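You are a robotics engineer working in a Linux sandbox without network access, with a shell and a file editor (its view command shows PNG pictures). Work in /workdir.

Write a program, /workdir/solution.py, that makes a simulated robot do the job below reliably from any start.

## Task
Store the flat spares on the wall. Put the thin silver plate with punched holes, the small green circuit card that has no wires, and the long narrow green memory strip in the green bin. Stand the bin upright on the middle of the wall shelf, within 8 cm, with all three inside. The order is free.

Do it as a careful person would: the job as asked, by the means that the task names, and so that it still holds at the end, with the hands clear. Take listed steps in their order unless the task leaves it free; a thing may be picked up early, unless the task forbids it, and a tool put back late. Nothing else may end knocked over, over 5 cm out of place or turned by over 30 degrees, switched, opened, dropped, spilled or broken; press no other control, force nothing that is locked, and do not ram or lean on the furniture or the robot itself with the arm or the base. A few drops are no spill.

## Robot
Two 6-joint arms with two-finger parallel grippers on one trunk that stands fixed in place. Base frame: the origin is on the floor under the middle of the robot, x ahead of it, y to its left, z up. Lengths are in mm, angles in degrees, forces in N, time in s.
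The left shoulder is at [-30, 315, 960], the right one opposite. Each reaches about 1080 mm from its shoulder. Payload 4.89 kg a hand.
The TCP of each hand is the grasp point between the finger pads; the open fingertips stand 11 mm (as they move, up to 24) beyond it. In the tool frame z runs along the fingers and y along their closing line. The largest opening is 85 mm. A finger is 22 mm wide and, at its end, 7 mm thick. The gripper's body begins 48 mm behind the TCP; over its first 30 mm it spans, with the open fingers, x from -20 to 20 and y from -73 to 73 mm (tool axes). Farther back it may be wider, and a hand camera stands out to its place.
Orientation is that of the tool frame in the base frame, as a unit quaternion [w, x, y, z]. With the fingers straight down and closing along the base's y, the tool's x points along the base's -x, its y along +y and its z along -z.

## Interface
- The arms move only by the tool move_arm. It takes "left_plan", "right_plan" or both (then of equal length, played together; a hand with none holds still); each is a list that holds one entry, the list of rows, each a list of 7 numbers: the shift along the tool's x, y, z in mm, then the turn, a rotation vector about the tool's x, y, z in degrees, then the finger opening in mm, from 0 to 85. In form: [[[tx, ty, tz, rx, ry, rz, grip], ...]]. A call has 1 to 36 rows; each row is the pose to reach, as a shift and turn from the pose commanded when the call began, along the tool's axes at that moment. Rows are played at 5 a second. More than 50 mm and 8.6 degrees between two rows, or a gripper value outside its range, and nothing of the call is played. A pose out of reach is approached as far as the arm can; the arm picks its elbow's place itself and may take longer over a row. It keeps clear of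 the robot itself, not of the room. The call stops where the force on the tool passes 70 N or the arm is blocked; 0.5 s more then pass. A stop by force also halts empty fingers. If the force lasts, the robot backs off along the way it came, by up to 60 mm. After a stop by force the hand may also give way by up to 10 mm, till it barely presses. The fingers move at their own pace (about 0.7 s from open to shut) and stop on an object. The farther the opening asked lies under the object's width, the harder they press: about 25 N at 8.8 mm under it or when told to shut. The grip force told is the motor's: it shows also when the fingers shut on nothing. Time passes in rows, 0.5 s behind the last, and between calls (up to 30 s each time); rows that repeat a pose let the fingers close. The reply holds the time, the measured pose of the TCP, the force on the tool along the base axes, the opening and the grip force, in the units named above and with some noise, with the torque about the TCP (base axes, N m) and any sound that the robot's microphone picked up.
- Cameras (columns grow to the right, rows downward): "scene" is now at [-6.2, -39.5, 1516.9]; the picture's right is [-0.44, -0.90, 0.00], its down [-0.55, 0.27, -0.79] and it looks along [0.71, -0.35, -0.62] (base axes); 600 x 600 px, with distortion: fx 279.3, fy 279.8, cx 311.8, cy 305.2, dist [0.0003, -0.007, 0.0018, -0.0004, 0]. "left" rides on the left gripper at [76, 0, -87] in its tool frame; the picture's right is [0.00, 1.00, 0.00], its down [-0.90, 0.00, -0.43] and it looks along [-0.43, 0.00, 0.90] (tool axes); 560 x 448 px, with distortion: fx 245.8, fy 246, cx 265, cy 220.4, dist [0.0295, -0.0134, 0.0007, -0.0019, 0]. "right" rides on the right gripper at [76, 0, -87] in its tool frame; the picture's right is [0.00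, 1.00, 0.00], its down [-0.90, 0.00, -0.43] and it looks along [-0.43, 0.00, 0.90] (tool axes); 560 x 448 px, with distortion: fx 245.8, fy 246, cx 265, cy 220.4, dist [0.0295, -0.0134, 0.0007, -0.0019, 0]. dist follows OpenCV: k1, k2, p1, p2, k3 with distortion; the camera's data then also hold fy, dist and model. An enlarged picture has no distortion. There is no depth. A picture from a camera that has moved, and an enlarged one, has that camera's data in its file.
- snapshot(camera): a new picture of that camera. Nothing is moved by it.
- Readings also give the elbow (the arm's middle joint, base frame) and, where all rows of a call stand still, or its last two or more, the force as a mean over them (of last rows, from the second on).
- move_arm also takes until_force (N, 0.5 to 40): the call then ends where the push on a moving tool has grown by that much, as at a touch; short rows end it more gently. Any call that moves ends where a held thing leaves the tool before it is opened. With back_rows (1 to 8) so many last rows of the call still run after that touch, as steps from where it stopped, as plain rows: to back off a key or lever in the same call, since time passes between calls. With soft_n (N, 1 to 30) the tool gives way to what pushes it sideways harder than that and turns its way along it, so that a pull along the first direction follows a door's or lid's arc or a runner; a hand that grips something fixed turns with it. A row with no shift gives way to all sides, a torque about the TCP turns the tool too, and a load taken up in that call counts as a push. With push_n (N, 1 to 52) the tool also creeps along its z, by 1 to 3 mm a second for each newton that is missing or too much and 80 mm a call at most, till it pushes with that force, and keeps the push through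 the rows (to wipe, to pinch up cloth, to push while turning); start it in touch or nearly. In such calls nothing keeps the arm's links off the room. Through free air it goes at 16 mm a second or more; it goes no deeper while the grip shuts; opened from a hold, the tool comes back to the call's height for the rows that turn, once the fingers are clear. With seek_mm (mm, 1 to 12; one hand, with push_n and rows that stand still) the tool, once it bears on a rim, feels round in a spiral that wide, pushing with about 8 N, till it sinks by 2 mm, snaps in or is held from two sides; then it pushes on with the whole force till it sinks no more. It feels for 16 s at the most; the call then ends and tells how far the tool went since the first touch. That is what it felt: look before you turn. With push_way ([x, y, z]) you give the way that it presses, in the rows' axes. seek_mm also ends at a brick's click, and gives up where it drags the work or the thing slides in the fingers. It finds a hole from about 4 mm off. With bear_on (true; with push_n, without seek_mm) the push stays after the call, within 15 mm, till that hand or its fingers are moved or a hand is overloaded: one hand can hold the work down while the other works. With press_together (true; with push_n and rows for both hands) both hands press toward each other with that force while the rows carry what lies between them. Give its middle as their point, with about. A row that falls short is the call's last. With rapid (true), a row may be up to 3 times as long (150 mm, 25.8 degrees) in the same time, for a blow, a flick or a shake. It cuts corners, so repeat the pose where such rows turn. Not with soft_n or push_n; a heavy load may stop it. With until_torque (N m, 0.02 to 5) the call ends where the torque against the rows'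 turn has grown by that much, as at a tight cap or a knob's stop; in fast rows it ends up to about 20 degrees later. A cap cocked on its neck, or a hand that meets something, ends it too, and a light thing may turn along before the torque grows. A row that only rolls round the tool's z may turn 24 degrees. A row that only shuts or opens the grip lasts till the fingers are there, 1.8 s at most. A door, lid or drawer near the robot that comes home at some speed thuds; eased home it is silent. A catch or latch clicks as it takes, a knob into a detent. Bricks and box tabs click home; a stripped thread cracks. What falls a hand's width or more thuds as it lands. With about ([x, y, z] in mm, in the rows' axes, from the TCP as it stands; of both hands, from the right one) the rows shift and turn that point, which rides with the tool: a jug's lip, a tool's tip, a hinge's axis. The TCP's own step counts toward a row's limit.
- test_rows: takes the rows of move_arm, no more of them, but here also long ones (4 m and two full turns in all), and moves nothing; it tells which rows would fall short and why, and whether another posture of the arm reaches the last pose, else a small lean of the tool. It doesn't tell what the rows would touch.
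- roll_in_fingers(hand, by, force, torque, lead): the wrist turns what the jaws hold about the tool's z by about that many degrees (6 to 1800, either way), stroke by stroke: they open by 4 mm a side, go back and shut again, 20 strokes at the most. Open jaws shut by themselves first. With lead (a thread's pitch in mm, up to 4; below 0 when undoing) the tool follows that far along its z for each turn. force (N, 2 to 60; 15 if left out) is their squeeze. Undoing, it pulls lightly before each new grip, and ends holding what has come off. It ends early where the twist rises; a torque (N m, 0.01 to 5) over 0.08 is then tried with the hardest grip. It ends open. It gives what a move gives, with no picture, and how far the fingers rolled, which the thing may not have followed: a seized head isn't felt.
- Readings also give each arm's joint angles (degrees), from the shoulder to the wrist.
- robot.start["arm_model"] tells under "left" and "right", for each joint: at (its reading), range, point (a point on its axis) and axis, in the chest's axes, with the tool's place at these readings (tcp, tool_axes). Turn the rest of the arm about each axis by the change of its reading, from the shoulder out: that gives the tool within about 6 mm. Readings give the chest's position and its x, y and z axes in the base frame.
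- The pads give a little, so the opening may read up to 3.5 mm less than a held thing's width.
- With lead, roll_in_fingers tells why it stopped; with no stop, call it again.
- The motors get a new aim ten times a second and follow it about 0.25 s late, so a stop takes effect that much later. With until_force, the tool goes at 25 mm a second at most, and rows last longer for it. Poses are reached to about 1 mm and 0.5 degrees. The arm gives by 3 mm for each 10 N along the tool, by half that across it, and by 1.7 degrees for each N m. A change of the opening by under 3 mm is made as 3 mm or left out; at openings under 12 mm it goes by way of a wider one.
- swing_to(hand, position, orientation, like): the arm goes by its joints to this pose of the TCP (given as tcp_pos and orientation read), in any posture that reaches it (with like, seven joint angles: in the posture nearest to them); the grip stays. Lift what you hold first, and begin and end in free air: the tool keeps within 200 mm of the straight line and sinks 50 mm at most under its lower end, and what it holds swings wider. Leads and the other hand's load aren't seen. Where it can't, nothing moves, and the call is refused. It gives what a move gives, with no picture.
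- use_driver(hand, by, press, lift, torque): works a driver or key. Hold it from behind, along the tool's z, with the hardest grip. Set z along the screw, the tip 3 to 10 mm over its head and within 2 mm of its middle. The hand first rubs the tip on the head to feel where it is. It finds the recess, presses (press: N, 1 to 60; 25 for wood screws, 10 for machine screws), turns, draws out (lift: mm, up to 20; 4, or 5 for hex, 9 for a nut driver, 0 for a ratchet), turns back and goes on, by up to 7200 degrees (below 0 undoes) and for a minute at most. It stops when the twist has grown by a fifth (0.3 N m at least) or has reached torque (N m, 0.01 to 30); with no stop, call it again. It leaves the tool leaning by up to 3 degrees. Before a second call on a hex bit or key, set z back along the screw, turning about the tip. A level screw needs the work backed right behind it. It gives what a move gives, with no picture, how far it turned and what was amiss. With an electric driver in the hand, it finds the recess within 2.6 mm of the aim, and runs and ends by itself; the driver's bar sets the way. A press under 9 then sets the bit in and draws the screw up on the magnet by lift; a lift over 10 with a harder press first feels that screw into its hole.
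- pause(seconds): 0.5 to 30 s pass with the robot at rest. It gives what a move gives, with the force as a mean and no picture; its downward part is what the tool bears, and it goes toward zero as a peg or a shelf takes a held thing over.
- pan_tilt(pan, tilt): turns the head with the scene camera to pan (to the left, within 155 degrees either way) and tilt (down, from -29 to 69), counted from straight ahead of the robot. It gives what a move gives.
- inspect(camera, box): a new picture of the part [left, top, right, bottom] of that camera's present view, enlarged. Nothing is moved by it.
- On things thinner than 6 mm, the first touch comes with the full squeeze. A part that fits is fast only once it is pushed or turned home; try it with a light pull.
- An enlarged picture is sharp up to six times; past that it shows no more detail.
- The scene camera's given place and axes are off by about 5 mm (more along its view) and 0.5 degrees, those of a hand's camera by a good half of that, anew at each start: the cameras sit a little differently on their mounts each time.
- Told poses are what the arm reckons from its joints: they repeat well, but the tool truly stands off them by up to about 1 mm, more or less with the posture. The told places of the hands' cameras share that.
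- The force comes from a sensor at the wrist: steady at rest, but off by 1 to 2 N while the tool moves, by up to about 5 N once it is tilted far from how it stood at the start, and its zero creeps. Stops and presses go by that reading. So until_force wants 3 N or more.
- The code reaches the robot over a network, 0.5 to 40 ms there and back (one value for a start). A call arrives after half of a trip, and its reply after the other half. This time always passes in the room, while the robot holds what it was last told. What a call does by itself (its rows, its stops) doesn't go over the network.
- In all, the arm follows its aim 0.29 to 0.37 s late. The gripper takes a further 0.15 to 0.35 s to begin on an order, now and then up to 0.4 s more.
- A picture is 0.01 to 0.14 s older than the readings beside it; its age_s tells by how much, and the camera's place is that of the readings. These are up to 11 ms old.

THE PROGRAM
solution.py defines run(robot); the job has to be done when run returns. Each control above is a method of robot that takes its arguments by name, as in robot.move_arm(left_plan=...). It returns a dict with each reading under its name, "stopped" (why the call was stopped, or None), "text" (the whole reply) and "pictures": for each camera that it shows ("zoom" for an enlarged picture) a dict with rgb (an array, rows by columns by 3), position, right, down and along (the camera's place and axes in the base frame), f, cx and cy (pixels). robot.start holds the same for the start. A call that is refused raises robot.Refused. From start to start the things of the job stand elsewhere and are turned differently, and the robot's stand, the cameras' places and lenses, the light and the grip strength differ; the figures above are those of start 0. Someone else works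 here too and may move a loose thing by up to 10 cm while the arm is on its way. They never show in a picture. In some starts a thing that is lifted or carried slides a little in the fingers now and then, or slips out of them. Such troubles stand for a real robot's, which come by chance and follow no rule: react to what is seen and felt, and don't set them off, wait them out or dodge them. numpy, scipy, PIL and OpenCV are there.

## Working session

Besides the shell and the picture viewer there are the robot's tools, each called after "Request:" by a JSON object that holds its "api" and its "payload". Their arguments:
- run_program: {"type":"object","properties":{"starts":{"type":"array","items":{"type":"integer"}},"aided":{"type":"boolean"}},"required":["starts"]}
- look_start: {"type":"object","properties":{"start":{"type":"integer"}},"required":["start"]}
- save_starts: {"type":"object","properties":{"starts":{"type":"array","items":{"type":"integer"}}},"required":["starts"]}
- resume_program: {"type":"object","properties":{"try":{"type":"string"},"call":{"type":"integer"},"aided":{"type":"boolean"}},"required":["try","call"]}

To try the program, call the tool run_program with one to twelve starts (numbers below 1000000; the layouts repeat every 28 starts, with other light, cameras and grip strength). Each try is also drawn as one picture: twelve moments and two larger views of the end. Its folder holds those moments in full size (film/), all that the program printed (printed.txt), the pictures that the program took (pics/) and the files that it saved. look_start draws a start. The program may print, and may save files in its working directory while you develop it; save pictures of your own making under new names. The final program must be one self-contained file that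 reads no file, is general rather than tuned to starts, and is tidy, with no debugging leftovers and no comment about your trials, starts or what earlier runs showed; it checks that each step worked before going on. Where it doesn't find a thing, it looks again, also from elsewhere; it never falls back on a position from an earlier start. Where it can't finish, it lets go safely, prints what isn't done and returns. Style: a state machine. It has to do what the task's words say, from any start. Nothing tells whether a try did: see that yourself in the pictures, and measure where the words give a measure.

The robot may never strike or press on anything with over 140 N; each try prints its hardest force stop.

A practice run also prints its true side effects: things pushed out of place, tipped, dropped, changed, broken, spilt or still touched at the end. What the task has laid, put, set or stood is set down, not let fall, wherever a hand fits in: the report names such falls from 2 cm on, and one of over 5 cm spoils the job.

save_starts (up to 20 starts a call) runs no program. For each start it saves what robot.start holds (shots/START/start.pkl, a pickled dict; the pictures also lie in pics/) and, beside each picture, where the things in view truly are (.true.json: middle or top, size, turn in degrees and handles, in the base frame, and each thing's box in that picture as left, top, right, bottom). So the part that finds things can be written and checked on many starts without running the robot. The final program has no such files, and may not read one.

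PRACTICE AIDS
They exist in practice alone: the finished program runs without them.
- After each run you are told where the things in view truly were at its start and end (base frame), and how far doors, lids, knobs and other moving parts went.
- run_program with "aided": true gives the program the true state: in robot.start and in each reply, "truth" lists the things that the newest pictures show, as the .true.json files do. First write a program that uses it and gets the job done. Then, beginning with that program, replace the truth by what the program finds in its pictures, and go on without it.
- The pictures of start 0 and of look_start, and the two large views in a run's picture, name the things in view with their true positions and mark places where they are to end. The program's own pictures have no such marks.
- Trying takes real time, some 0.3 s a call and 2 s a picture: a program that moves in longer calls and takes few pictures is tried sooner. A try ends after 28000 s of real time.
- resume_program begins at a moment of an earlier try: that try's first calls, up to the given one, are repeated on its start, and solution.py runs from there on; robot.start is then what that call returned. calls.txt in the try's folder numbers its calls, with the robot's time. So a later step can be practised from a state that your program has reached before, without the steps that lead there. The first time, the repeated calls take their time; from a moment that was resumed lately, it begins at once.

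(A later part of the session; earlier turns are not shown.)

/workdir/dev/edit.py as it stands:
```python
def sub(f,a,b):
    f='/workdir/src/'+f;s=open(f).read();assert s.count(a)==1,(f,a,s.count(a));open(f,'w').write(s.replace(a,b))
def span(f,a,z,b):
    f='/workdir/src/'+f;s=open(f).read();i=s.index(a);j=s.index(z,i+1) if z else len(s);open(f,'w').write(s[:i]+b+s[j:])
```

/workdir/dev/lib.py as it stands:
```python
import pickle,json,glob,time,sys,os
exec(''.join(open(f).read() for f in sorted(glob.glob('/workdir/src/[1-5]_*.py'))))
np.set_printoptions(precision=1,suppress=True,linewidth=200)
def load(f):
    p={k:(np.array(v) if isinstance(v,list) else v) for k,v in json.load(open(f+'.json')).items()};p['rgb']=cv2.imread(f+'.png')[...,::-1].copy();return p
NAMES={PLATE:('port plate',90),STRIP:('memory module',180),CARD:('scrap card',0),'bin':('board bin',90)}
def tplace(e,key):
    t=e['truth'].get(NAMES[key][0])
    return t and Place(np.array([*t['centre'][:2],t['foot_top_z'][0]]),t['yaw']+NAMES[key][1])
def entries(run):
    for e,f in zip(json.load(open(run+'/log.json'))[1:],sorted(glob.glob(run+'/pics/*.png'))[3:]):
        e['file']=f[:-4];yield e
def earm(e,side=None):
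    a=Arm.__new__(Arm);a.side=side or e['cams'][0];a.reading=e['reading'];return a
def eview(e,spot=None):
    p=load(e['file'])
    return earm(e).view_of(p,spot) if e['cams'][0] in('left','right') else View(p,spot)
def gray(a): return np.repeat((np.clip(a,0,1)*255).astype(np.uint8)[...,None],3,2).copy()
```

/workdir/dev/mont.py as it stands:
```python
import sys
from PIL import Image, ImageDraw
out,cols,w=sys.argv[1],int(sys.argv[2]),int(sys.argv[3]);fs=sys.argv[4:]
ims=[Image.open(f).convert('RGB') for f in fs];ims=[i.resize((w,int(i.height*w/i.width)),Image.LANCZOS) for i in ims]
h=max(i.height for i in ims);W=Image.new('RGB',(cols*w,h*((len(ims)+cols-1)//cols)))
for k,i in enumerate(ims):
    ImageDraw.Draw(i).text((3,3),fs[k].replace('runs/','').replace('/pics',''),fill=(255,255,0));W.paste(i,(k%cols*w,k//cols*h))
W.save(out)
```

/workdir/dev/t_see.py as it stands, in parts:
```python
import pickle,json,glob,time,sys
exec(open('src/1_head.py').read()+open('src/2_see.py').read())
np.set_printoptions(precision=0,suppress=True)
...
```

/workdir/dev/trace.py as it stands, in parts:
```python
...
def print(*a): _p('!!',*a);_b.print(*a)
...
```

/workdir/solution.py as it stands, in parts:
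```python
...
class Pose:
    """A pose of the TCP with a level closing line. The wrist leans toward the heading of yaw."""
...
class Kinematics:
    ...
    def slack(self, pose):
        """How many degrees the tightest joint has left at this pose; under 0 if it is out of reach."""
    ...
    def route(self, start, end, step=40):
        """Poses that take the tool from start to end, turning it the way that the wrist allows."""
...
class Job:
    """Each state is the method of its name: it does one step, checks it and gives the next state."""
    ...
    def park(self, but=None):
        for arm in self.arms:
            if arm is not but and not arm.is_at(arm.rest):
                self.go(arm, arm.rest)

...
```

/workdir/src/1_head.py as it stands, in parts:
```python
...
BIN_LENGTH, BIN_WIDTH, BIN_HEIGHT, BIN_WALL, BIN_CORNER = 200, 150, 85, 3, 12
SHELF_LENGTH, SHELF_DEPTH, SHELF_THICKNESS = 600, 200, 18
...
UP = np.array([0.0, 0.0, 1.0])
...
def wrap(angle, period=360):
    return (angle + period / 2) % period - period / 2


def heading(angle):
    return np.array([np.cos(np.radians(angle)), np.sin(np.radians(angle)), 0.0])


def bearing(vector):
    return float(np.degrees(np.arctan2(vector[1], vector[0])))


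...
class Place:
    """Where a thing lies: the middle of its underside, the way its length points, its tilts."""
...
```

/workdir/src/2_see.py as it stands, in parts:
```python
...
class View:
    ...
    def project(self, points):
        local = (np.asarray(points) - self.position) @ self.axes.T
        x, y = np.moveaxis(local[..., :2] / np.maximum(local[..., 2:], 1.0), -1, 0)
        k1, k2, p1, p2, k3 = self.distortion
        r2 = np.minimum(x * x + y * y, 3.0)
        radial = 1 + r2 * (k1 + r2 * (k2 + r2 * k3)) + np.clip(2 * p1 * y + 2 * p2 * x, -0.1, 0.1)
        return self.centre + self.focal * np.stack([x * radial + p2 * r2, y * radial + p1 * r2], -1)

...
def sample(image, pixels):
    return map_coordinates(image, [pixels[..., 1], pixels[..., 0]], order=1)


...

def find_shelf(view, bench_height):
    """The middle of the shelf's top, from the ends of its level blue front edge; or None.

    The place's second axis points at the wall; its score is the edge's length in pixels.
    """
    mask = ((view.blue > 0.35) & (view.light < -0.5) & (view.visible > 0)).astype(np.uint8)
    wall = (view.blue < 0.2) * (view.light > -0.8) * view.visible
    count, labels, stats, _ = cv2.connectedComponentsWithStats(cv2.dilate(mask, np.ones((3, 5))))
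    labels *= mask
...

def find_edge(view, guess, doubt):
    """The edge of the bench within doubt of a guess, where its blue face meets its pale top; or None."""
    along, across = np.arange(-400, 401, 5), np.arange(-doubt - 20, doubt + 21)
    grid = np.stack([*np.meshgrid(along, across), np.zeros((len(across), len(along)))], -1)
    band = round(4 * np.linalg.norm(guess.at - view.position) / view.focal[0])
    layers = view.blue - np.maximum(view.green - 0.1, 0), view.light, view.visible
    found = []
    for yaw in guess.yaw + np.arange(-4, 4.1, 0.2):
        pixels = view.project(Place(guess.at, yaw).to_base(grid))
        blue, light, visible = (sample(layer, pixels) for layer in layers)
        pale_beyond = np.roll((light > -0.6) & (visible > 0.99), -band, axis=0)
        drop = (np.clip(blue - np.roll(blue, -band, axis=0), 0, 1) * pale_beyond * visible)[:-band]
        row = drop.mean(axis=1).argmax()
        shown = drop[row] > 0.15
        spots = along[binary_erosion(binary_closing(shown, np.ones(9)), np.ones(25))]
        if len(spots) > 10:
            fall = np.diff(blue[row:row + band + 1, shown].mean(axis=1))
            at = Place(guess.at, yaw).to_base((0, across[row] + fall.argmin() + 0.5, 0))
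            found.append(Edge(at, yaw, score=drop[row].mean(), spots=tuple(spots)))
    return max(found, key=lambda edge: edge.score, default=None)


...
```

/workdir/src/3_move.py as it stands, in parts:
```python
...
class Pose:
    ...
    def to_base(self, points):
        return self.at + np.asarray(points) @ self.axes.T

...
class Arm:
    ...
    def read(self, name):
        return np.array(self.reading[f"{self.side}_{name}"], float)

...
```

```bash
cd /workdir && cut -c1-170 runs/018_start37/trace.txt | grep -v " t[0-9]" | head -70
```

```text
== find_shelf  cpu 0
     3 pan_tilt #0
     4 snapshot #1
    find_shelf  none
     7 snapshot #2
    find_shelf  none
     11 snapshot #3
    find_shelf  none
     13 pan_tilt #3
     14 snapshot #4
    find_shelf  none
     17 snapshot #5
    find_shelf  none
     21 snapshot #6
    find_shelf  none
     23 pan_tilt #6
     24 snapshot #7
    find_shelf  none
     27 snapshot #8
    find_shelf  none
     31 snapshot #9
    find_shelf  none
     33 pan_tilt #9
     34 snapshot #10
    find_shelf  none
     37 snapshot #11
    find_shelf  none
     41 snapshot #12
    find_shelf  none
     43 pan_tilt #12
     44 snapshot #13
    find_shelf  none
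     47 snapshot #14
    find_shelf  none
     51 snapshot #15
    find_shelf  none
     53 pan_tilt #15
     54 snapshot #16
    find_shelf  none
     57 snapshot #17
    find_shelf  none
     61 snapshot #18
    find_shelf  none
!! The wall shelf is nowhere to be seen.
== finish  cpu 1
!! Not done: the silver plate wasn't seen in the bin; the memory strip wasn't seen in the bin; the circuit card wasn't seen in the bin; the bin doesn't stand on the middl
```

```bash
cd /workdir && ls runs/018_start37/pics/*.png | head -8; python3 dev/mont.py /tmp/m.png 3 560 $(ls runs/018_start37/pics/*.png | sed -n '3,8p')
```

```text
runs/018_start37/pics/000_left.png
runs/018_start37/pics/000_right.png
runs/018_start37/pics/000_scene.png
runs/018_start37/pics/005_scene.png
runs/018_start37/pics/008_right.png
runs/018_start37/pics/013_left.png
runs/018_start37/pics/017_scene.png
runs/018_start37/pics/020_right.png
```

View /tmp/m.png

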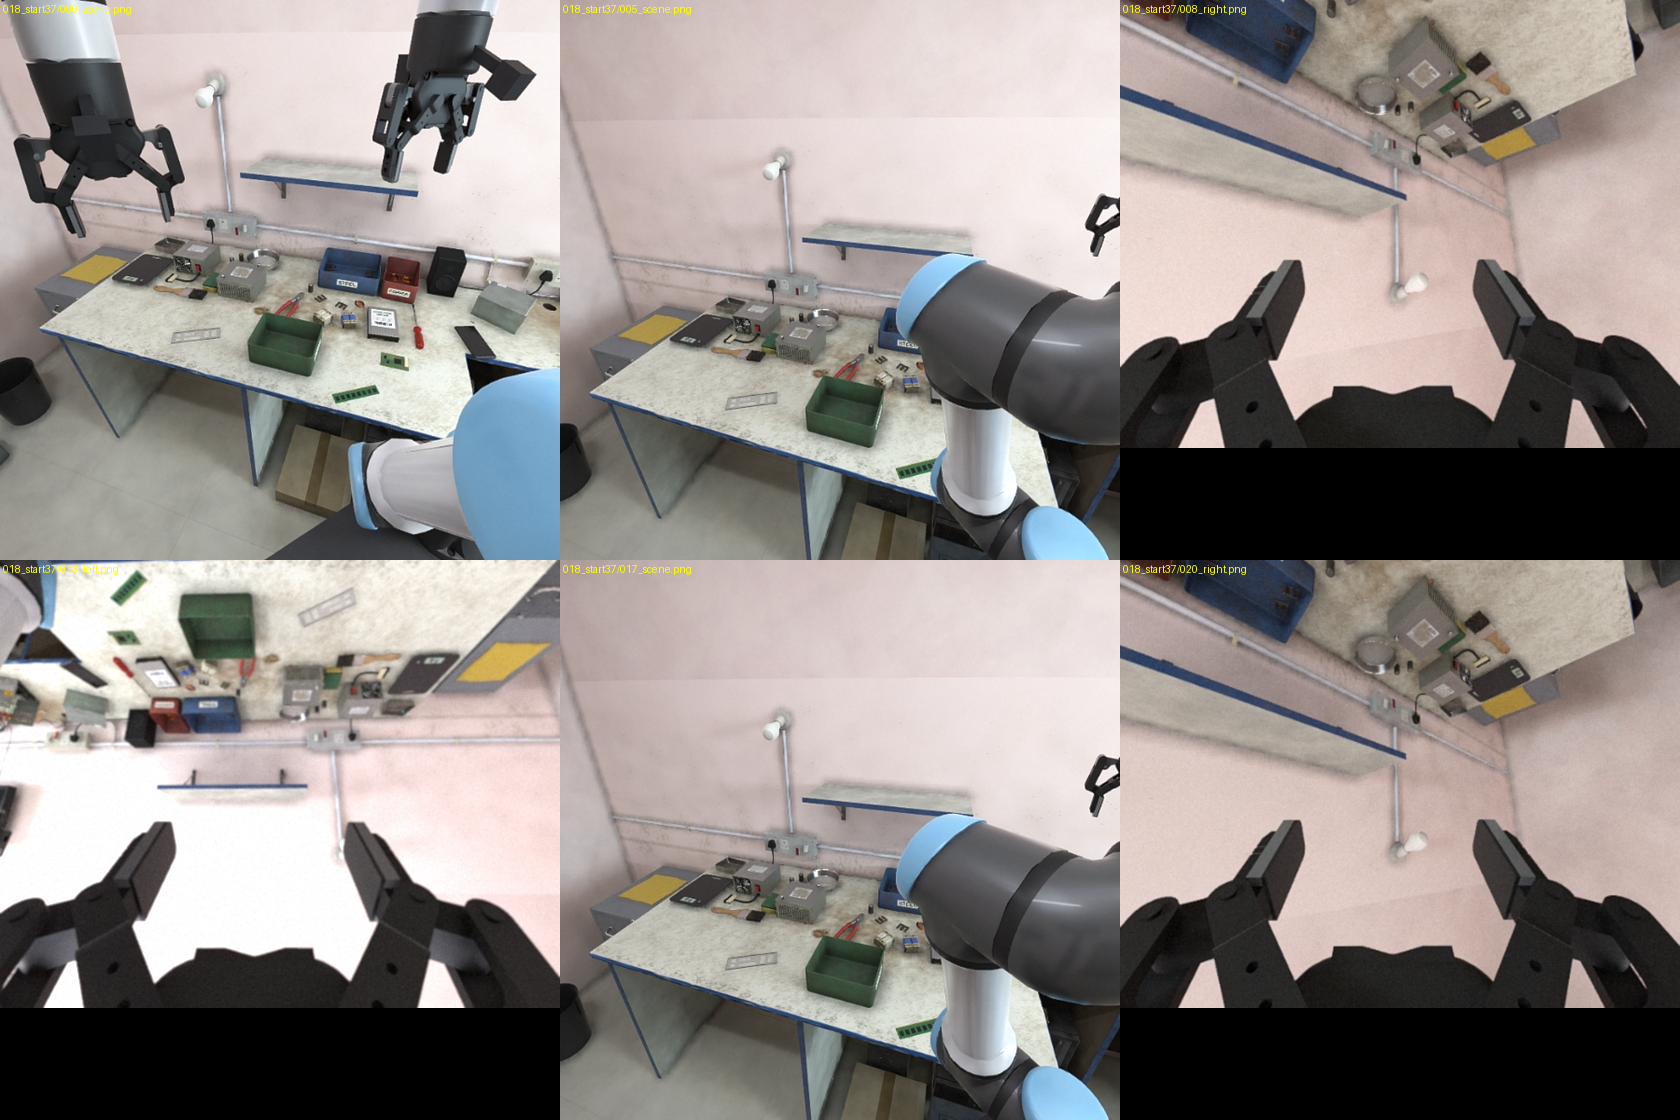

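```bash
cd /workdir && cat > /tmp/a.py <<'E'
exec(open('/workdir/dev/lib.py').read())
es=list(entries('runs/018_start37'))
ims=[]
for e in es[:18]:
    v=eview(e)
    mask=((v.blue > 0.35) & (v.light < -0.5) & (v.visible > 0)).astype(np.uint8)
    wall = (v.blue < 0.2) * (v.light > -0.8) * v.visible
    count, labels, stats, _ = cv2.connectedComponentsWithStats(cv2.dilate(mask, np.ones((3, 5))))
    print(e['file'][-9:],[tuple(s[:4]) for s in stats[1:] if s[2]>60])
    rgb=load(e['file'])['rgb'].copy();rgb[mask>0]=(255,0,0);rgb[(wall<0.5)&(mask==0)]//=2
    ims.append(cv2.resize(rgb,(500,400)))
im=np.vstack([np.hstack(ims[i:i+3]) for i in (0,6,9)])
cv2.imwrite('/tmp/m.png',im[...,::-1])
E
python3 /tmp/a.py
```

```text
005_scene [(np.int32(259), np.int32(254), np.int32(159), np.int32(22)), (np.int32(340), np.int32(279), np.int32(113), np.int32(101)), (np.int32(30), np.int32(421), np.int32(380), np.int32(177)), (np.int32(532), np.int32(485), np.int32(68), np.int32(82))]
008_right [(np.int32(64), np.int32(0), np.int32(133), np.int32(84)), (np.int32(0), np.int32(85), np.int32(287), np.int32(115))]
/013_left [(np.int32(34), np.int32(0), np.int32(96), np.int32(63)), (np.int32(6), np.int32(75), np.int32(64), np.int32(29)), (np.int32(180), np.int32(137), np.int32(61), np.int32(36))]
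017_scene [(np.int32(259), np.int32(254), np.int32(160), np.int32(22)), (np.int32(340), np.int32(279), np.int32(113), np.int32(101)), (np.int32(30), np.int32(421), np.int32(380), np.int32(179)), (np.int32(532), np.int32(485), np.int32(68), np.int32(82))]
020_right [(np.int32(63), np.int32(0), np.int32(133), np.int32(83)), (np.int32(0), np.int32(86), np.int32(287), np.int32(113))]
/025_left [(np.int32(6), np.int32(73), np.int32(63), np.int32(30)), (np.int32(181), np.int32(136), np.int32(61), np.int32(36))]
029_scene [(np.int32(156), np.int32(265), np.int32(101), np.int32(110)), (np.int32(36), np.int32(269), np.int32(166), np.int32(17)), (np.int32(370), np.int32(364), np.int32(230), np.int32(128)), (np.int32(509), np.int32(417), np.int32(91), np.int32(70)), (np.int32(0), np.int32(483), np.int32(269), np.int32(117)), (np.int32(335), np.int32(483), np.int32(79), np.int32(87))]
032_right [(np.int32(308), np.int32(0), np.int32(129), np.int32(78)), (np.int32(312), np.int32(126), np.int32(248), np.int32(18))]
/037_left [(np.int32(209), np.int32(0), np.int32(116), np.int32(97)), (np.int32(95), np.int32(42), np.int32(61), np.int32(51)), (np.int32(51), np.int32(84), np.int32(61), np.int32(49)), (np.int32(297), np.int32(131), np.int32(61), np.int32(43)), (np.int32(346), np.int32(211), np.int32(115), np.int32(14))]
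041_scene [(np.int32(448), np.int32(263), np.int32(152), np.int32(44)), (np.int32(231), np.int32(364), np.int32(292), np.int32(236)), (np.int32(515), np.int32(367), np.int32(85), np.int32(85))]
044_right [(np.int32(0), np.int32(144), np.int32(83), np.int32(42))]
/049_left [(np.int32(207), np.int32(0), np.int32(159), np.int32(72)), (np.int32(0), np.int32(86), np.int32(93), np.int32(63)), (np.int32(0), np.int32(201), np.int32(157), np.int32(22))]
053_scene [(np.int32(56), np.int32(69), np.int32(70), np.int32(51)), (np.int32(196), np.int32(292), np.int32(241), np.int32(219)), (np.int32(370), np.int32(306), np.int32(91), np.int32(36)), (np.int32(353), np.int32(361), np.int32(62), np.int32(54)), (np.int32(183), np.int32(500), np.int32(88), np.int32(71))]
056_right [(np.int32(131), np.int32(0), np.int32(114), np.int32(92))]
/062_left [(np.int32(332), np.int32(0), np.int32(64), np.int32(47)), (np.int32(424), np.int32(89), np.int32(91), np.int32(65)), (np.int32(426), np.int32(197), np.int32(134), np.int32(26))]
066_scene [(np.int32(0), np.int32(85), np.int32(73), np.int32(36)), (np.int32(208), np.int32(274), np.int32(77), np.int32(92)), (np.int32(392), np.int32(366), np.int32(183), np.int32(234))]
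069_right [(np.int32(487), np.int32(173), np.int32(73), np.int32(32))]
/074_left [(np.int32(108), np.int32(0), np.int32(93), np.int32(77))]
```

```bash
cd /workdir && cat > /tmp/e.py <<'E'
exec(open('/workdir/dev/edit.py').read())
span('2_see.py','def find_shelf(','def find_edge(','''def blue_streaks(view):
    """The pixels of each long, dark blue patch. A thin one that is blurred passes only a lower bar."""
    for bar in (0.35, 0.25, 0.17):
        mask = ((view.blue > bar) & (view.light < -1.4 * bar) & (view.visible > 0)).astype(np.uint8)
        count, labels, stats, _ = cv2.connectedComponentsWithStats(cv2.dilate(mask, np.ones((3, 5))))
        for label in range(1, count):
            if stats[label, cv2.CC_STAT_WIDTH] >= 80:
                yield np.argwhere(labels * mask == label)[:, ::-1].astype(float)


def find_shelf(view, bench_height):
    """The middle of the shelf's top, from the ends of its level blue front edge; or None.

    The place's second axis points at the wall; its score is the edge's length in pixels.
    """
    wall = (view.blue < 0.17) * (view.light > -0.8) * view.visible
    found = []
    for pixels in blue_streaks(view):
        middle = pixels.mean(axis=0)
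        along, across = np.linalg.svd(pixels - middle, full_matrices=False)[2]
        run = (pixels - middle) @ along
        beyond = middle + np.outer(np.r_[run.min() - np.arange(4, 9), run.max() + np.arange(4, 9)], along)
        if sample(wall, beyond).min() < 0.5:  # an end is hidden or out of the picture
            continue
        rays = view.rays(middle + np.outer([run.min() - 0.5, run.max() + 0.5], along))
        if rays[:, 2].max() > -0.05:
            continue
        rays /= -rays[:, 2:]
        ends = rays * SHELF_LENGTH / np.linalg.norm(rays[1] - rays[0])
        thickness = np.ptp(pixels @ across) * SHELF_LENGTH / np.ptp(run)
        edge = view.position + ends.mean(axis=0) + SHELF_THICKNESS / 2 * UP
        if 0.5 < thickness / SHELF_THICKNESS < 3 and edge[2] > bench_height + 2 * BIN_HEIGHT:
            yaw = bearing(ends[1] - ends[0])
            yaw += 180 * (heading(yaw + 90) @ ends[0] < 0)
            found.append(Place(edge + SHELF_DEPTH / 2 * heading(yaw + 90), wrap(yaw), score=np.ptp(run)))

    def elevation(shelf):
        return (shelf.at - view.position)[2] / np.linalg.norm(shelf.at - view.position)

    return max(found, key=lambda shelf: shelf.score + 300 * elevation(shelf), default=None)


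''')
E
cp -r src /tmp/src_v4; cat > dev/t_shelf.py <<'E'
exec(open('/workdir/dev/lib.py').read())
from multiprocessing import Pool
def one(run):
    out=[]
    try: log=json.load(open(run+'/log.json'))
    except: return out
    t=[e['truth']['parts shelf'] for e in log if 'parts shelf' in e['truth']]
    if not t: return out
    t=t[0];c=np.array(t.get('top') or [*t['centre'][:2],t['foot_top_z'][1]])
    es=[dict(file=run+'/pics/000_scene',cams=['scene'],state='start')]+[e for e in entries(run) if e['state'].startswith('find_shelf')][:9]
    for e in es:
        try: v=eview(e)
        except Exception as x: continue
        p=find_shelf(v,750)
        ends=Place(c,t['yaw']).to_base([(-300,-100,-9),(300,-100,-9)]);px=v.project(ends)
        vis=sample(v.visible,px).min()>0.5
        out.append((e['file'],e['state'][:5]+'-'+e['cams'][0],vis,p and (p.at-c,wrap(p.yaw-t['yaw']),p.score)))
    return out
R=sum(Pool(8).map(one,sorted(glob.glob('runs/*_start*'))),[])
for k in sorted({r[1] for r in R}):
    rr=[r for r in R if r[1]==k];good=[r for r in rr if r[3] and np.linalg.norm(r[3][0])<45]
    print(k,'views',len(rr),'ends in view',sum(r[2] for r in rr),'good',len(good),'bad',sum(1 for r in rr if r[3])-len(good),'rms',np.sqrt(np.mean([r[3][0]**2 for r in good],0)),'mean',np.mean([r[3][0] for r in good],0))
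for r in R:
    if r[3] and np.linalg.norm(r[3][0])>=45: print('BAD',r[0],r[3])
    elif r[2] and not r[3] and 'scene' not in r[1]: print('MISS',r[0])
E
nproc; python3 dev/t_shelf.py; python3 /tmp/e.py; python3 dev/t_shelf.py
```

```text
2
find_-left views 9 ends in view 8 good 2 bad 0 rms [4.5 8.4 6.8] mean [ 4.4 -8.3 -6. ]
find_-right views 36 ends in view 29 good 29 bad 0 rms [4.1 2.5 2.9] mean [ 0.2 -1.1  0.3]
find_-scene views 36 ends in view 36 good 23 bad 0 rms [6.2 7.5 6.3] mean [3.4 1.  1.7]
start-scene views 44 ends in view 44 good 33 bad 0 rms [6.8 7.4 4.3] mean [2.5 4.3 1.3]
MISS runs/017_start8/pics/013_left
MISS runs/017_start8/pics/025_left
MISS runs/017_start8/pics/037_left
MISS runs/018_start37/pics/013_left
MISS runs/018_start37/pics/025_left
MISS runs/018_start37/pics/037_left
find_-left views 9 ends in view 8 good 5 bad 0 rms [ 6.2 14.4  4.9] mean [  5.1 -12.2  -4.4]
find_-right views 36 ends in view 29 good 29 bad 0 rms [4.1 2.4 3.1] mean [-1.4 -0.7  1.3]
find_-scene views 36 ends in view 36 good 25 bad 0 rms [5.4 7.7 7.4] mean [0.3 2.7 4. ]
start-scene views 44 ends in view 44 good 37 bad 0 rms [5.5 7.2 5.2] mean [-1.1  4.   2.9]
MISS runs/017_start8/pics/013_left
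MISS runs/017_start8/pics/025_left
MISS runs/017_start8/pics/037_left
```

```bash
cd /workdir && cat > /tmp/a.py <<'E'
exec(open('/workdir/dev/lib.py').read())
ims=[]
for run,idx in (('runs/017_start8',(2,8)),('runs/018_start37',(2,))):
  es=list(entries(run))
  for i in idx:
    e=es[i];v=eview(e)
    rgb=load(e['file'])['rgb'].copy()
    ims.append(np.hstack([rgb,gray(v.blue/0.5),gray(1+v.light)]))
cv2.imwrite('/tmp/m.png',np.vstack(ims)[...,::-1])
E
python3 /tmp/a.py
```

```text
(no output)
```

View /tmp/m.png

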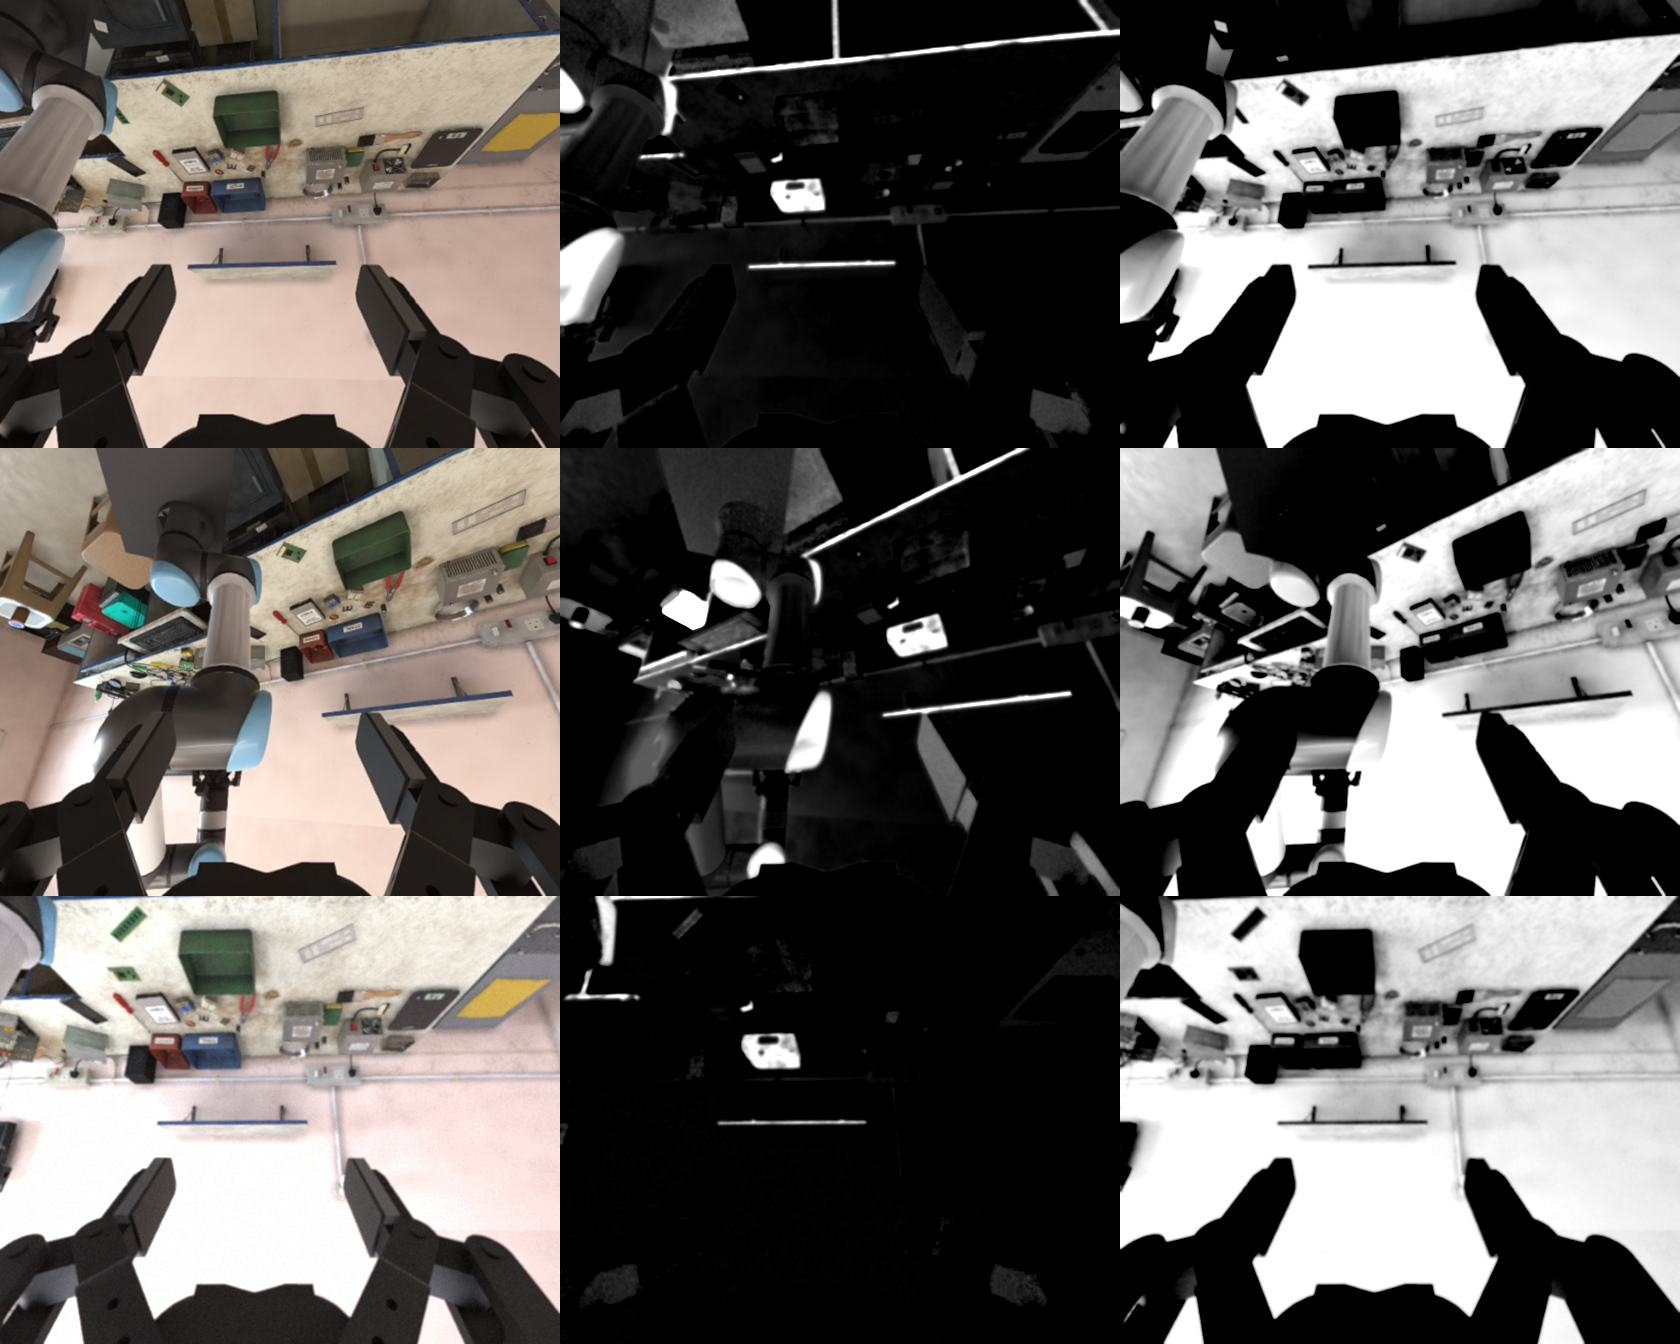

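```bash
cd /workdir && awk '/== measure_edge memory/{c++} c>=1' runs/018_start40/trace.txt | grep -v "fit_bin\|fit mem" | cut -c1-170 | head -64
```

```text
== measure_edge memory strip cpu 13
     44 t101.6 r n9 [194.6, -297.8, 1011.4] F[0.1, 0.6, 0.3] w85.3/0.0
     45 snapshot #9
    find_edge  [226.1, -129.9, 760.5] yaw -90.0 score 0.22 spots 75..320 (50)
== find_bench_end memory strip cpu 14
     47 t104.9 r n11 [375.8, -605.3, 1011.2] F[-0.3, -0.3, -0.1] w85.3/0.1
     48 snapshot #10
    find_edge  none
     50 t106.8 r n5 [375.8, -755.1, 1010.7] F[-0.6, 0.0, -0.4] w85.3/0.0
     51 snapshot #11
    find_edge  [376.4, -674.3, 760.5] yaw -0.2 score 0.20 spots -45..50 (20)
== approach_part memory strip cpu 14
     53 t113.7 r n10 [434.6, -442.7, 920.0] F[0.5, 0.2, 0.1] w85.3/0.1
     54 snapshot #12
    identify memory strip [445.3, -430.4, 758.1] yaw 97.1 score 0.88 ERR [-0.7, -0.4, -1.9] 0.1 tilt 0
== slide_part memory strip cpu 22
     56 t119.7 r n2 [442.6, -436.7, 920.3] F[-0.1, -0.2, -0.1] w0.0/23.4
     57 t127.1 r n24 [442.6, -437.7, 788.0] F[0.4, 0.3, 1.0] w0.0/22.5 stopped in row 17 (right hand): touch
     58 t130.1 r n12 [425.7, -407.0, 787.8] F[1.2, -2.1, 9.0] w0.0/21.8
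     59 t132.2 r n7 [424.7, -407.1, 916.9] F[0.2, 0.3, -1.2] w0.0/24.0
== approach_part memory strip cpu 22
     60 t136.5 r n17 [220.7, -698.9, 1359.2] F[0.4, 0.5, -0.5] w85.3/0.0
     test l left hand would fall short: row 31, 32 (row 31: the arm would meet the other arm; short by 22.0 mm and 0.0 degrees; no clear posture reaches the last 
     63 t145.4 l n36 [418.0, -369.9, 933.1] F[0.7, 0.1, 0.8] w85.3/0.0
     64 t146.4 l n2 [425.3, -407.6, 920.8] F[0.9, -0.3, 1.1] w85.3/0.1
     65 snapshot #13
    identify memory strip [429.5, -403.2, 761.0] yaw 96.8 score 0.88 ERR [-1.5, -1.2, 1.0] -0.2 tilt 0
     test l left hand would fall short: row 29, 30, 31 (row 29: the arm would meet the other arm; short by 23.0 mm and 0.0 degrees; no clear posture reaches the l
== slide_part memory strip cpu 25
     68 t149.8 l n2 [427.6, -409.7, 920.9] F[0.5, -1.0, 0.8] w0.0/25.6
     69 t157.4 l n24 [427.0, -408.2, 787.4] F[1.0, -1.1, 2.5] w0.0/22.0 stopped in row 19 (left hand): touch 
     70 t160.5 l n12 [457.0, -392.4, 787.3] F[-0.8, -1.3, 7.2] w0.0/21.6
     71 t162.5 l n7 [457.9, -392.2, 917.6] F[0.7, -1.1, 1.3] w0.0/25.5
== approach_part memory strip cpu 25
     test l left hand would fall short: row 30, 31 (row 30: the arm would meet the other arm; short by 33.0 mm and 0.0 degrees; no clear posture reaches the last 
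     74 t165.3 l n2 [456.4, -392.5, 920.0] F[0.4, -1.0, 1.6] w85.3/0.2
     75 snapshot #14
    identify memory strip [457.4, -389.7, 761.2] yaw 96.8 score 0.87 ERR [-0.6, -1.7, 1.2] -0.2 tilt 0
     test l left hand would fall short: row 29, 30, 31 (row 29: the arm would meet the other arm; short by 22.0 mm and 0.0 degrees; no clear posture reaches the l
== slide_part memory strip cpu 28
     78 t168.5 l n2 [455.2, -395.5, 920.5] F[0.2, -0.9, 1.4] w0.0/25.6
     79 t176.4 l n24 [455.2, -395.8, 787.5] F[0.1, -0.4, 1.9] w0.0/21.8 stopped in row 20 (left hand): touch 
     80 t179.5 l n12 [483.8, -379.1, 787.1] F[-1.6, -1.5, 7.9] w0.0/22.2
     81 t181.5 l n7 [484.2, -377.8, 916.9] F[0.4, -0.5, 0.7] w0.0/26.3
== approach_part memory strip cpu 28
     test l left hand would fall short: row 29, 30, 31 (row 29: the arm would meet the other arm; short by 16.0 mm and 0.0 degrees; no clear posture reaches the l
     84 t185.0 l n2 [483.8, -379.7, 920.3] F[0.7, -0.5, 1.2] w85.3/0.0
     85 snapshot #15
    identify memory strip [484.5, -374.9, 761.4] yaw 96.9 score 0.87 ERR [-0.5, -1.9, 1.4] -0.1 tilt 0
     test l left hand would fall short: row 29, 30, 31 (row 29: the arm would meet the other arm; short by 22.0 mm and 0.0 degrees; no clear posture reaches the l
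== slide_part memory strip cpu 32
     88 t189.2 l n2 [482.5, -380.4, 920.3] F[1.0, -0.8, 1.0] w0.0/25.6
     89 t196.9 l n24 [482.2, -381.1, 787.4] F[0.7, -0.4, 1.8] w0.0/21.5 stopped in row 19 (left hand): touch 
     90 t200.0 l n12 [482.3, -346.7, 787.4] F[1.1, -2.7, 7.3] w0.0/22.2
     91 t202.0 l n7 [481.7, -346.0, 917.0] F[0.1, -0.9, 0.2] w0.0/26.2
== approach_part memory strip cpu 32
     test l left hand would fall short: row 27, 28, 29, 30, 31 (row 27: the arm would meet the other arm; short by 13.0 mm and 0.0 degrees; no clear posture reach
     test l left hand would fall short: row 20, 21, 22 (row 20: the arm would meet the other arm; short by 17.0 mm and 0.0 degrees; no clear posture reaches the l
     95 t205.9 l n2 [482.7, -346.2, 920.1] F[0.2, -0.5, 0.5] w81.3/0.1
     96 snapshot #16
    identify memory strip [484.2, -342.6, 761.3] yaw 97.0 score 0.87 ERR [-0.8, -1.6, 1.3] -0.0 tilt 0
     test l left hand would fall short: row 27, 28, 29, 30, 31 (row 27: the arm would meet the other arm; short by 14.0 mm and 0.0 degrees; no clear posture reach
     test l left hand would fall short: row 20, 21, 22 (row 20: the arm would meet the other arm; short by 19.0 mm and 0.0 degrees; no clear posture reaches the l
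== slide_part memory strip cpu 38
```

```bash
cd /workdir && awk '/== measure_edge/{c++} c>=1' runs/018_start53/trace.txt | grep -v "fit_bin\|fit mem\|fit sil" | cut -c1-170 | head -60
```

```text
== measure_edge silver plate cpu 10
     12 t34.0 l n26 [200.5, -11.1, 1015.3] F[-1.8, 1.1, -0.2] w85.0/0.0
     13 snapshot #4
    find_edge  [232.5, -138.1, 765.7] yaw -90.1 score 0.19 spots -175..170 (29)
== find_bench_end silver plate cpu 11
     15 t37.6 l n13 [383.6, 242.2, 1016.8] F[0.2, -1.0, 0.3] w85.0/0.2
     16 snapshot #5
    find_edge  none
     18 t39.6 l n5 [383.9, 392.7, 1014.9] F[-0.4, -0.6, -0.1] w85.0/0.1
     19 snapshot #6
    find_edge  none
     21 t41.6 l n5 [384.4, 542.4, 1016.1] F[-0.8, -0.6, 0.7] w85.0/0.0
     22 snapshot #7
    find_edge  none
== approach_part silver plate cpu 11
     24 t48.8 l n15 [488.5, 57.4, 967.8] F[-0.5, 1.1, 0.0] w85.0/0.0
     25 snapshot #8
    identify silver plate [475.5, 74.8, 765.8] yaw 326.8 score 0.85 ERR [6.5, 2.8, 5.8] -0.2 tilt 0
!! The silver plate lies where no hand gets at it.
== choose_part silver plate cpu 18
== measure_edge memory strip cpu 18
     27 t55.7 l n12 [205.6, -245.8, 1017.0] F[-0.8, 0.9, 0.1] w85.0/0.1
     28 snapshot #9
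    find_edge  [233.0, -138.1, 765.8] yaw -90.1 score 0.16 spots -255..165 (45)
== approach_part memory strip cpu 19
     test l left hand would fall short: row 1, 2, 3, 4, 5, 6, 7, 8, 9, 10, 11, 12, 13, 14, 15, 16, 17, 18, 19, 20, 21, 22, 23, 24, 25, 26, 27, 28, 29 (row 1: the 
     test l left hand would fall short: row 1, 2, 3, 4, 5, 6, 7, 8, 9, 10, 11, 12, 13, 14, 15, 16, 17, 18, 19, 20, 21, 22, 23, 24, 25, 26, 27, 28, 29, 30, 31, 32,
     test l left hand would fall short: row 1, 2, 3, 4, 5, 6, 7, 8, 9, 10, 11, 12, 13 (row 1: the arm would meet the other arm; short by 35.0 mm and 4.0 degrees; 
     test l left hand would fall short: row 1, 2, 3, 4, 5, 6, 7, 8, 9, 10, 11, 12, 13 (row 1: the arm would meet the other arm; short by 35.0 mm and 4.0 degrees; 
     test l left hand would fall short: row 1, 2, 3, 4, 5, 6, 7, 8, 9, 10, 11, 12, 13 (row 1: the arm would meet the other arm; short by 35.0 mm and 4.0 degrees; 
     test l left hand would fall short: row 1, 2, 3, 4, 5, 6, 7, 8, 9, 10, 11, 12, 13 (row 1: the arm would meet the other arm; short by 36.0 mm and 7.0 degrees; 
     test l left hand would fall short: row 1, 2, 3, 4, 5, 6, 7, 8, 9, 10, 11, 12, 13 (row 1: the arm would meet the other arm; short by 36.0 mm and 7.0 degrees; 
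     test l left hand would fall short: row 1, 2, 3, 4, 5, 6, 7, 8, 9, 10, 11, 12, 13 (row 1: the arm would meet the other arm; short by 36.0 mm and 7.0 degrees; 
     test l left hand would fall short: row 1, 2, 3, 4, 5, 6, 7, 8, 9, 10, 11, 12, 13 (row 1: the arm would meet the other arm; short by 36.0 mm and 7.0 degrees; 
     test l left hand would fall short: row 1, 2, 3, 4, 5, 6, 7, 8, 9, 10, 11, 12, 13, 14, 15 (row 1: the arm would meet the other arm; short by 23.0 mm and 7.0 d
     test l left hand would fall short: row 1, 2, 3, 4, 5, 6, 7, 8, 9, 10, 11, 12, 13, 14, 15 (row 1: the arm would meet the other arm; short by 23.0 mm and 7.0 d
     test l left hand would fall short: row 1, 2, 3, 4, 5, 6, 7, 8, 9, 10, 11, 12, 13, 14, 15 (row 1: the arm would meet the other arm; short by 23.0 mm and 7.0 d
     test l left hand would fall short: row 1, 2, 3, 4, 5, 6, 7, 8, 9, 10, 11, 12, 13 (row 1: the arm would meet the other arm; short by 35.0 mm and 4.0 degrees; 
     test l left hand would fall short: row 1, 2, 3, 4, 5, 6, 7, 8, 9, 10, 11, 12, 13 (row 1: the arm would meet the other arm; short by 35.0 mm and 4.0 degrees; 
     test l left hand would fall short: row 1, 2, 3, 4, 5, 6, 7, 8, 9, 10, 11, 12, 13 (row 1: the arm would meet the other arm; short by 36.0 mm and 7.0 degrees; 
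     test l left hand would fall short: row 1, 2, 3, 4, 5, 6, 7, 8, 9, 10, 11, 12, 13, 14, 15 (row 1: the arm would meet the other arm; short by 23.0 mm and 7.0 d
     test l left hand would fall short: row 1, 2, 3, 4, 5, 6, 7, 8, 9, 10, 11, 12, 13, 14, 15 (row 1: the arm would meet the other arm; short by 23.0 mm and 7.0 d
     test l left hand would fall short: row 1, 2, 3, 4, 5, 6, 7, 8, 9, 10, 11, 12, 13 (row 1: the arm would meet the other arm; short by 35.0 mm and 4.0 degrees; 
     test l left hand would fall short: row 1, 2, 3, 4, 5, 6, 7, 8, 9, 10, 11, 12, 13 (row 1: the arm would meet the other arm; short by 36.0 mm and 7.0 degrees; 
     test l left hand would fall short: row 1, 2, 3, 4, 5, 6, 7, 8, 9, 10, 11, 12, 13, 14 (row 1: the arm would meet the other arm; short by 35.0 mm and 4.0 degre
     test l left hand would fall short: row 1, 2, 3, 4, 5, 6, 7, 8, 9, 10, 11, 12, 13, 14, 15 (row 1: the arm would meet the other arm; short by 23.0 mm and 7.0 d
     test l left hand would fall short: row 1, 2, 3, 4, 5, 6, 7, 8, 9, 10, 11, 12, 13 (row 1: the arm would meet the other arm; short by 36.0 mm and 7.0 degrees; 
     test l left hand would fall short: row 1, 2, 3, 4, 5, 6, 7, 8, 9, 10, 11, 12, 13, 14 (row 1: the arm would meet the other arm; short by 35.0 mm and 4.0 degre
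     test l left hand would fall short: row 1, 2, 3, 4, 5, 6, 7, 8, 9, 10, 11, 12, 13, 14 (row 1: the arm would meet the other arm; short by 35.0 mm and 4.0 degre
     test l left hand would fall short: row 1, 2, 3, 4, 5, 6, 7, 8, 9, 10, 11, 12, 13, 14 (row 1: the arm would meet the other arm; short by 35.0 mm and 4.0 degre
     test l left hand would fall short: row 1, 2, 3, 4, 5, 6, 7, 8, 9, 10, 11, 12, 13, 14 (row 1: the arm would meet the other arm; short by 36.0 mm and 7.0 degre
     test l left hand would fall short: row 1, 2, 3, 4, 5, 6, 7, 8, 9, 10, 11, 12, 13, 14 (row 1: the arm would meet the other arm; short by 36.0 mm and 7.0 degre
     test l left hand would fall short: row 1, 2, 3, 4, 5, 6, 7, 8, 9, 10, 11, 12, 13, 14 (row 1: the arm would meet the other arm; short by 36.0 mm and 7.0 degre
     test l left hand would fall short: row 1, 2, 3, 4, 5, 6, 7, 8, 9, 10, 11, 12, 13, 14, 15, 16 (row 1: the arm would meet the other arm; short by 23.0 mm and 7
     test l left hand would fall short: row 1, 2, 3, 4, 5, 6, 7, 8, 9, 10, 11, 12, 13, 14, 15, 16 (row 1: the arm would meet the other arm; short by 23.0 mm and 7
     test l left hand would fall short: row 1, 2, 3, 4, 5, 6, 7, 8, 9, 10, 11, 12, 13, 14, 15, 16 (row 1: the arm would meet the other arm; short by 23.0 mm and 7
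     test l left hand would fall short: row 1, 2, 3, 4, 5, 6, 7, 8, 9, 10, 11, 12, 13, 14, 15 (row 1: the arm would meet the other arm; short by 35.0 mm and 4.0 d
     test l left hand would fall short: row 1, 2, 3, 4, 5, 6, 7, 8, 9, 10, 11, 12, 13, 14, 15 (row 1: the arm would meet the other arm; short by 35.0 mm and 4.0 d
     test l left hand would fall short: row 1, 2, 3, 4, 5, 6, 7, 8, 9, 10, 11, 12, 13, 14, 15 (row 1: the arm would meet the other arm; short by 35.0 mm and 4.0 d
     test l left hand would fall short: row 1, 2, 3, 4, 5, 6, 7, 8, 9, 10, 11, 12, 13, 14, 15 (row 1: the arm would meet the other arm; short by 36.0 mm and 7.0 d
```

```bash
cd /workdir && ls runs/018_start53; python3 dev/mont.py /tmp/m.png 3 600 runs/018_start40/pics/000_scene.png $(ls runs/018_start40/pics/*.png | sed -n '12p;15p') runs/018_start53/pics/000_scene.png $(ls runs/018_start53/pics/*.png | sed -n '7p;11p')
```

```text
calls.txt
film
film.png
log.json
pics
printed.txt
solution.py
trace.txt
```

View /tmp/m.png

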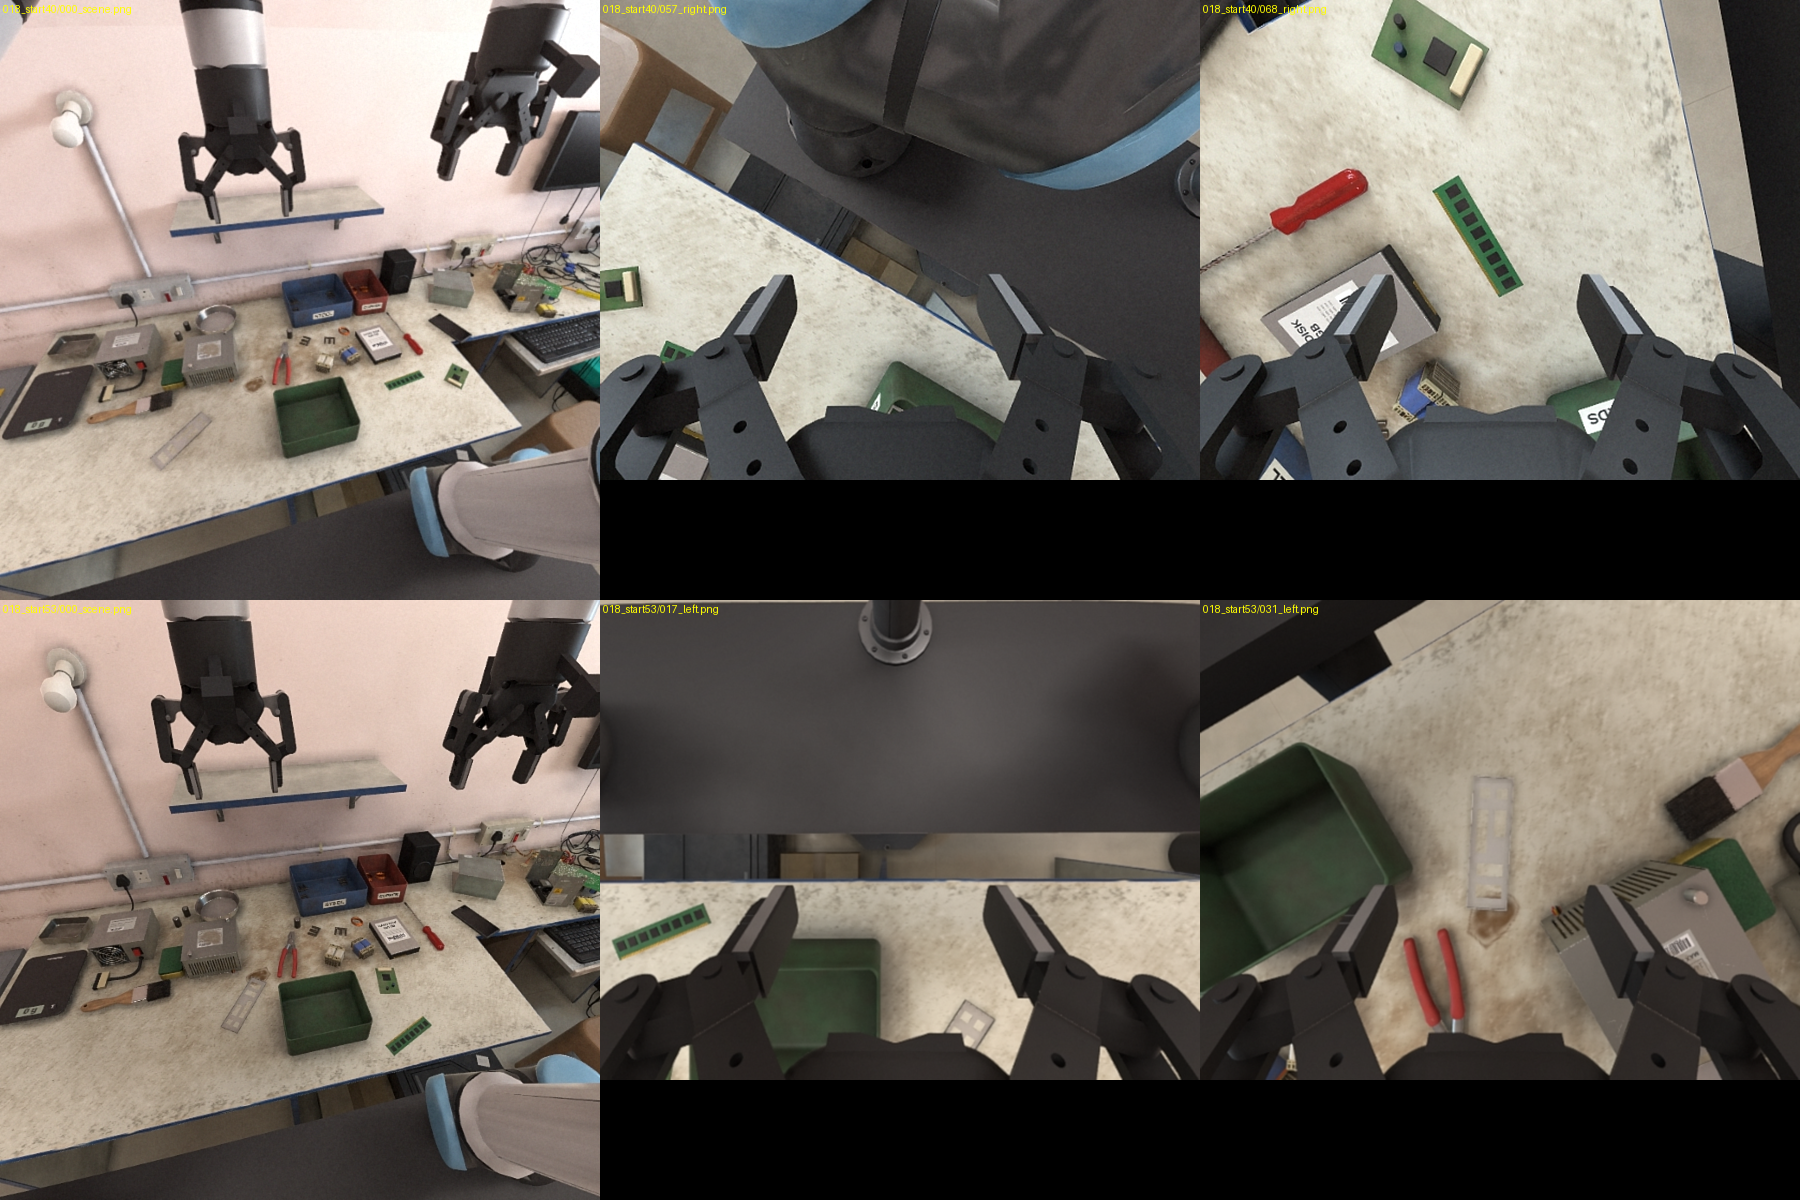

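```bash
cd /workdir && cat src/[1-5]_*.py > solution.py && cat >> solution.py <<'E'

def run(robot):
    import pickle,re
    job=Job(robot);job.park()
    rng=np.random.default_rng(0);out=[]
    print(job.arms[1].reading['text'])
    for arm,N in zip(job.arms,(900,500)):
        s=1 if arm.side=='left' else -1
        n=0
        while n<N:
            p=Pose(np.array([rng.uniform(170,560),s*rng.uniform(-560,150),rng.choice([780,920,1020])]),rng.uniform(0,360),rng.uniform(-25,40))
            if arm.kinematics.slack(p)<=0: continue
            leg=arm.kinematics.route(arm.pose,Pose(np.array([550.,0,1050]),p.yaw,p.lean))
            leg2=leg and arm.kinematics.route(leg[-1],p)
            if not leg2: continue
            rows=arm.rows(leg+leg2);rows=rows[::-int(np.ceil(len(rows)/8))][::-1]
            t=robot.test_rows(**{arm.side+'_plan':[rows]})['text'];n+=1
            out.append((arm.side,p.at,p.yaw,p.lean,len(rows),t))
    pickle.dump((out,{k:v for k,v in job.arms[1].reading.items() if k!='pictures'},robot.start['arm_model']),open('coll.pkl','wb'))
E
```

```text
(no output)
```

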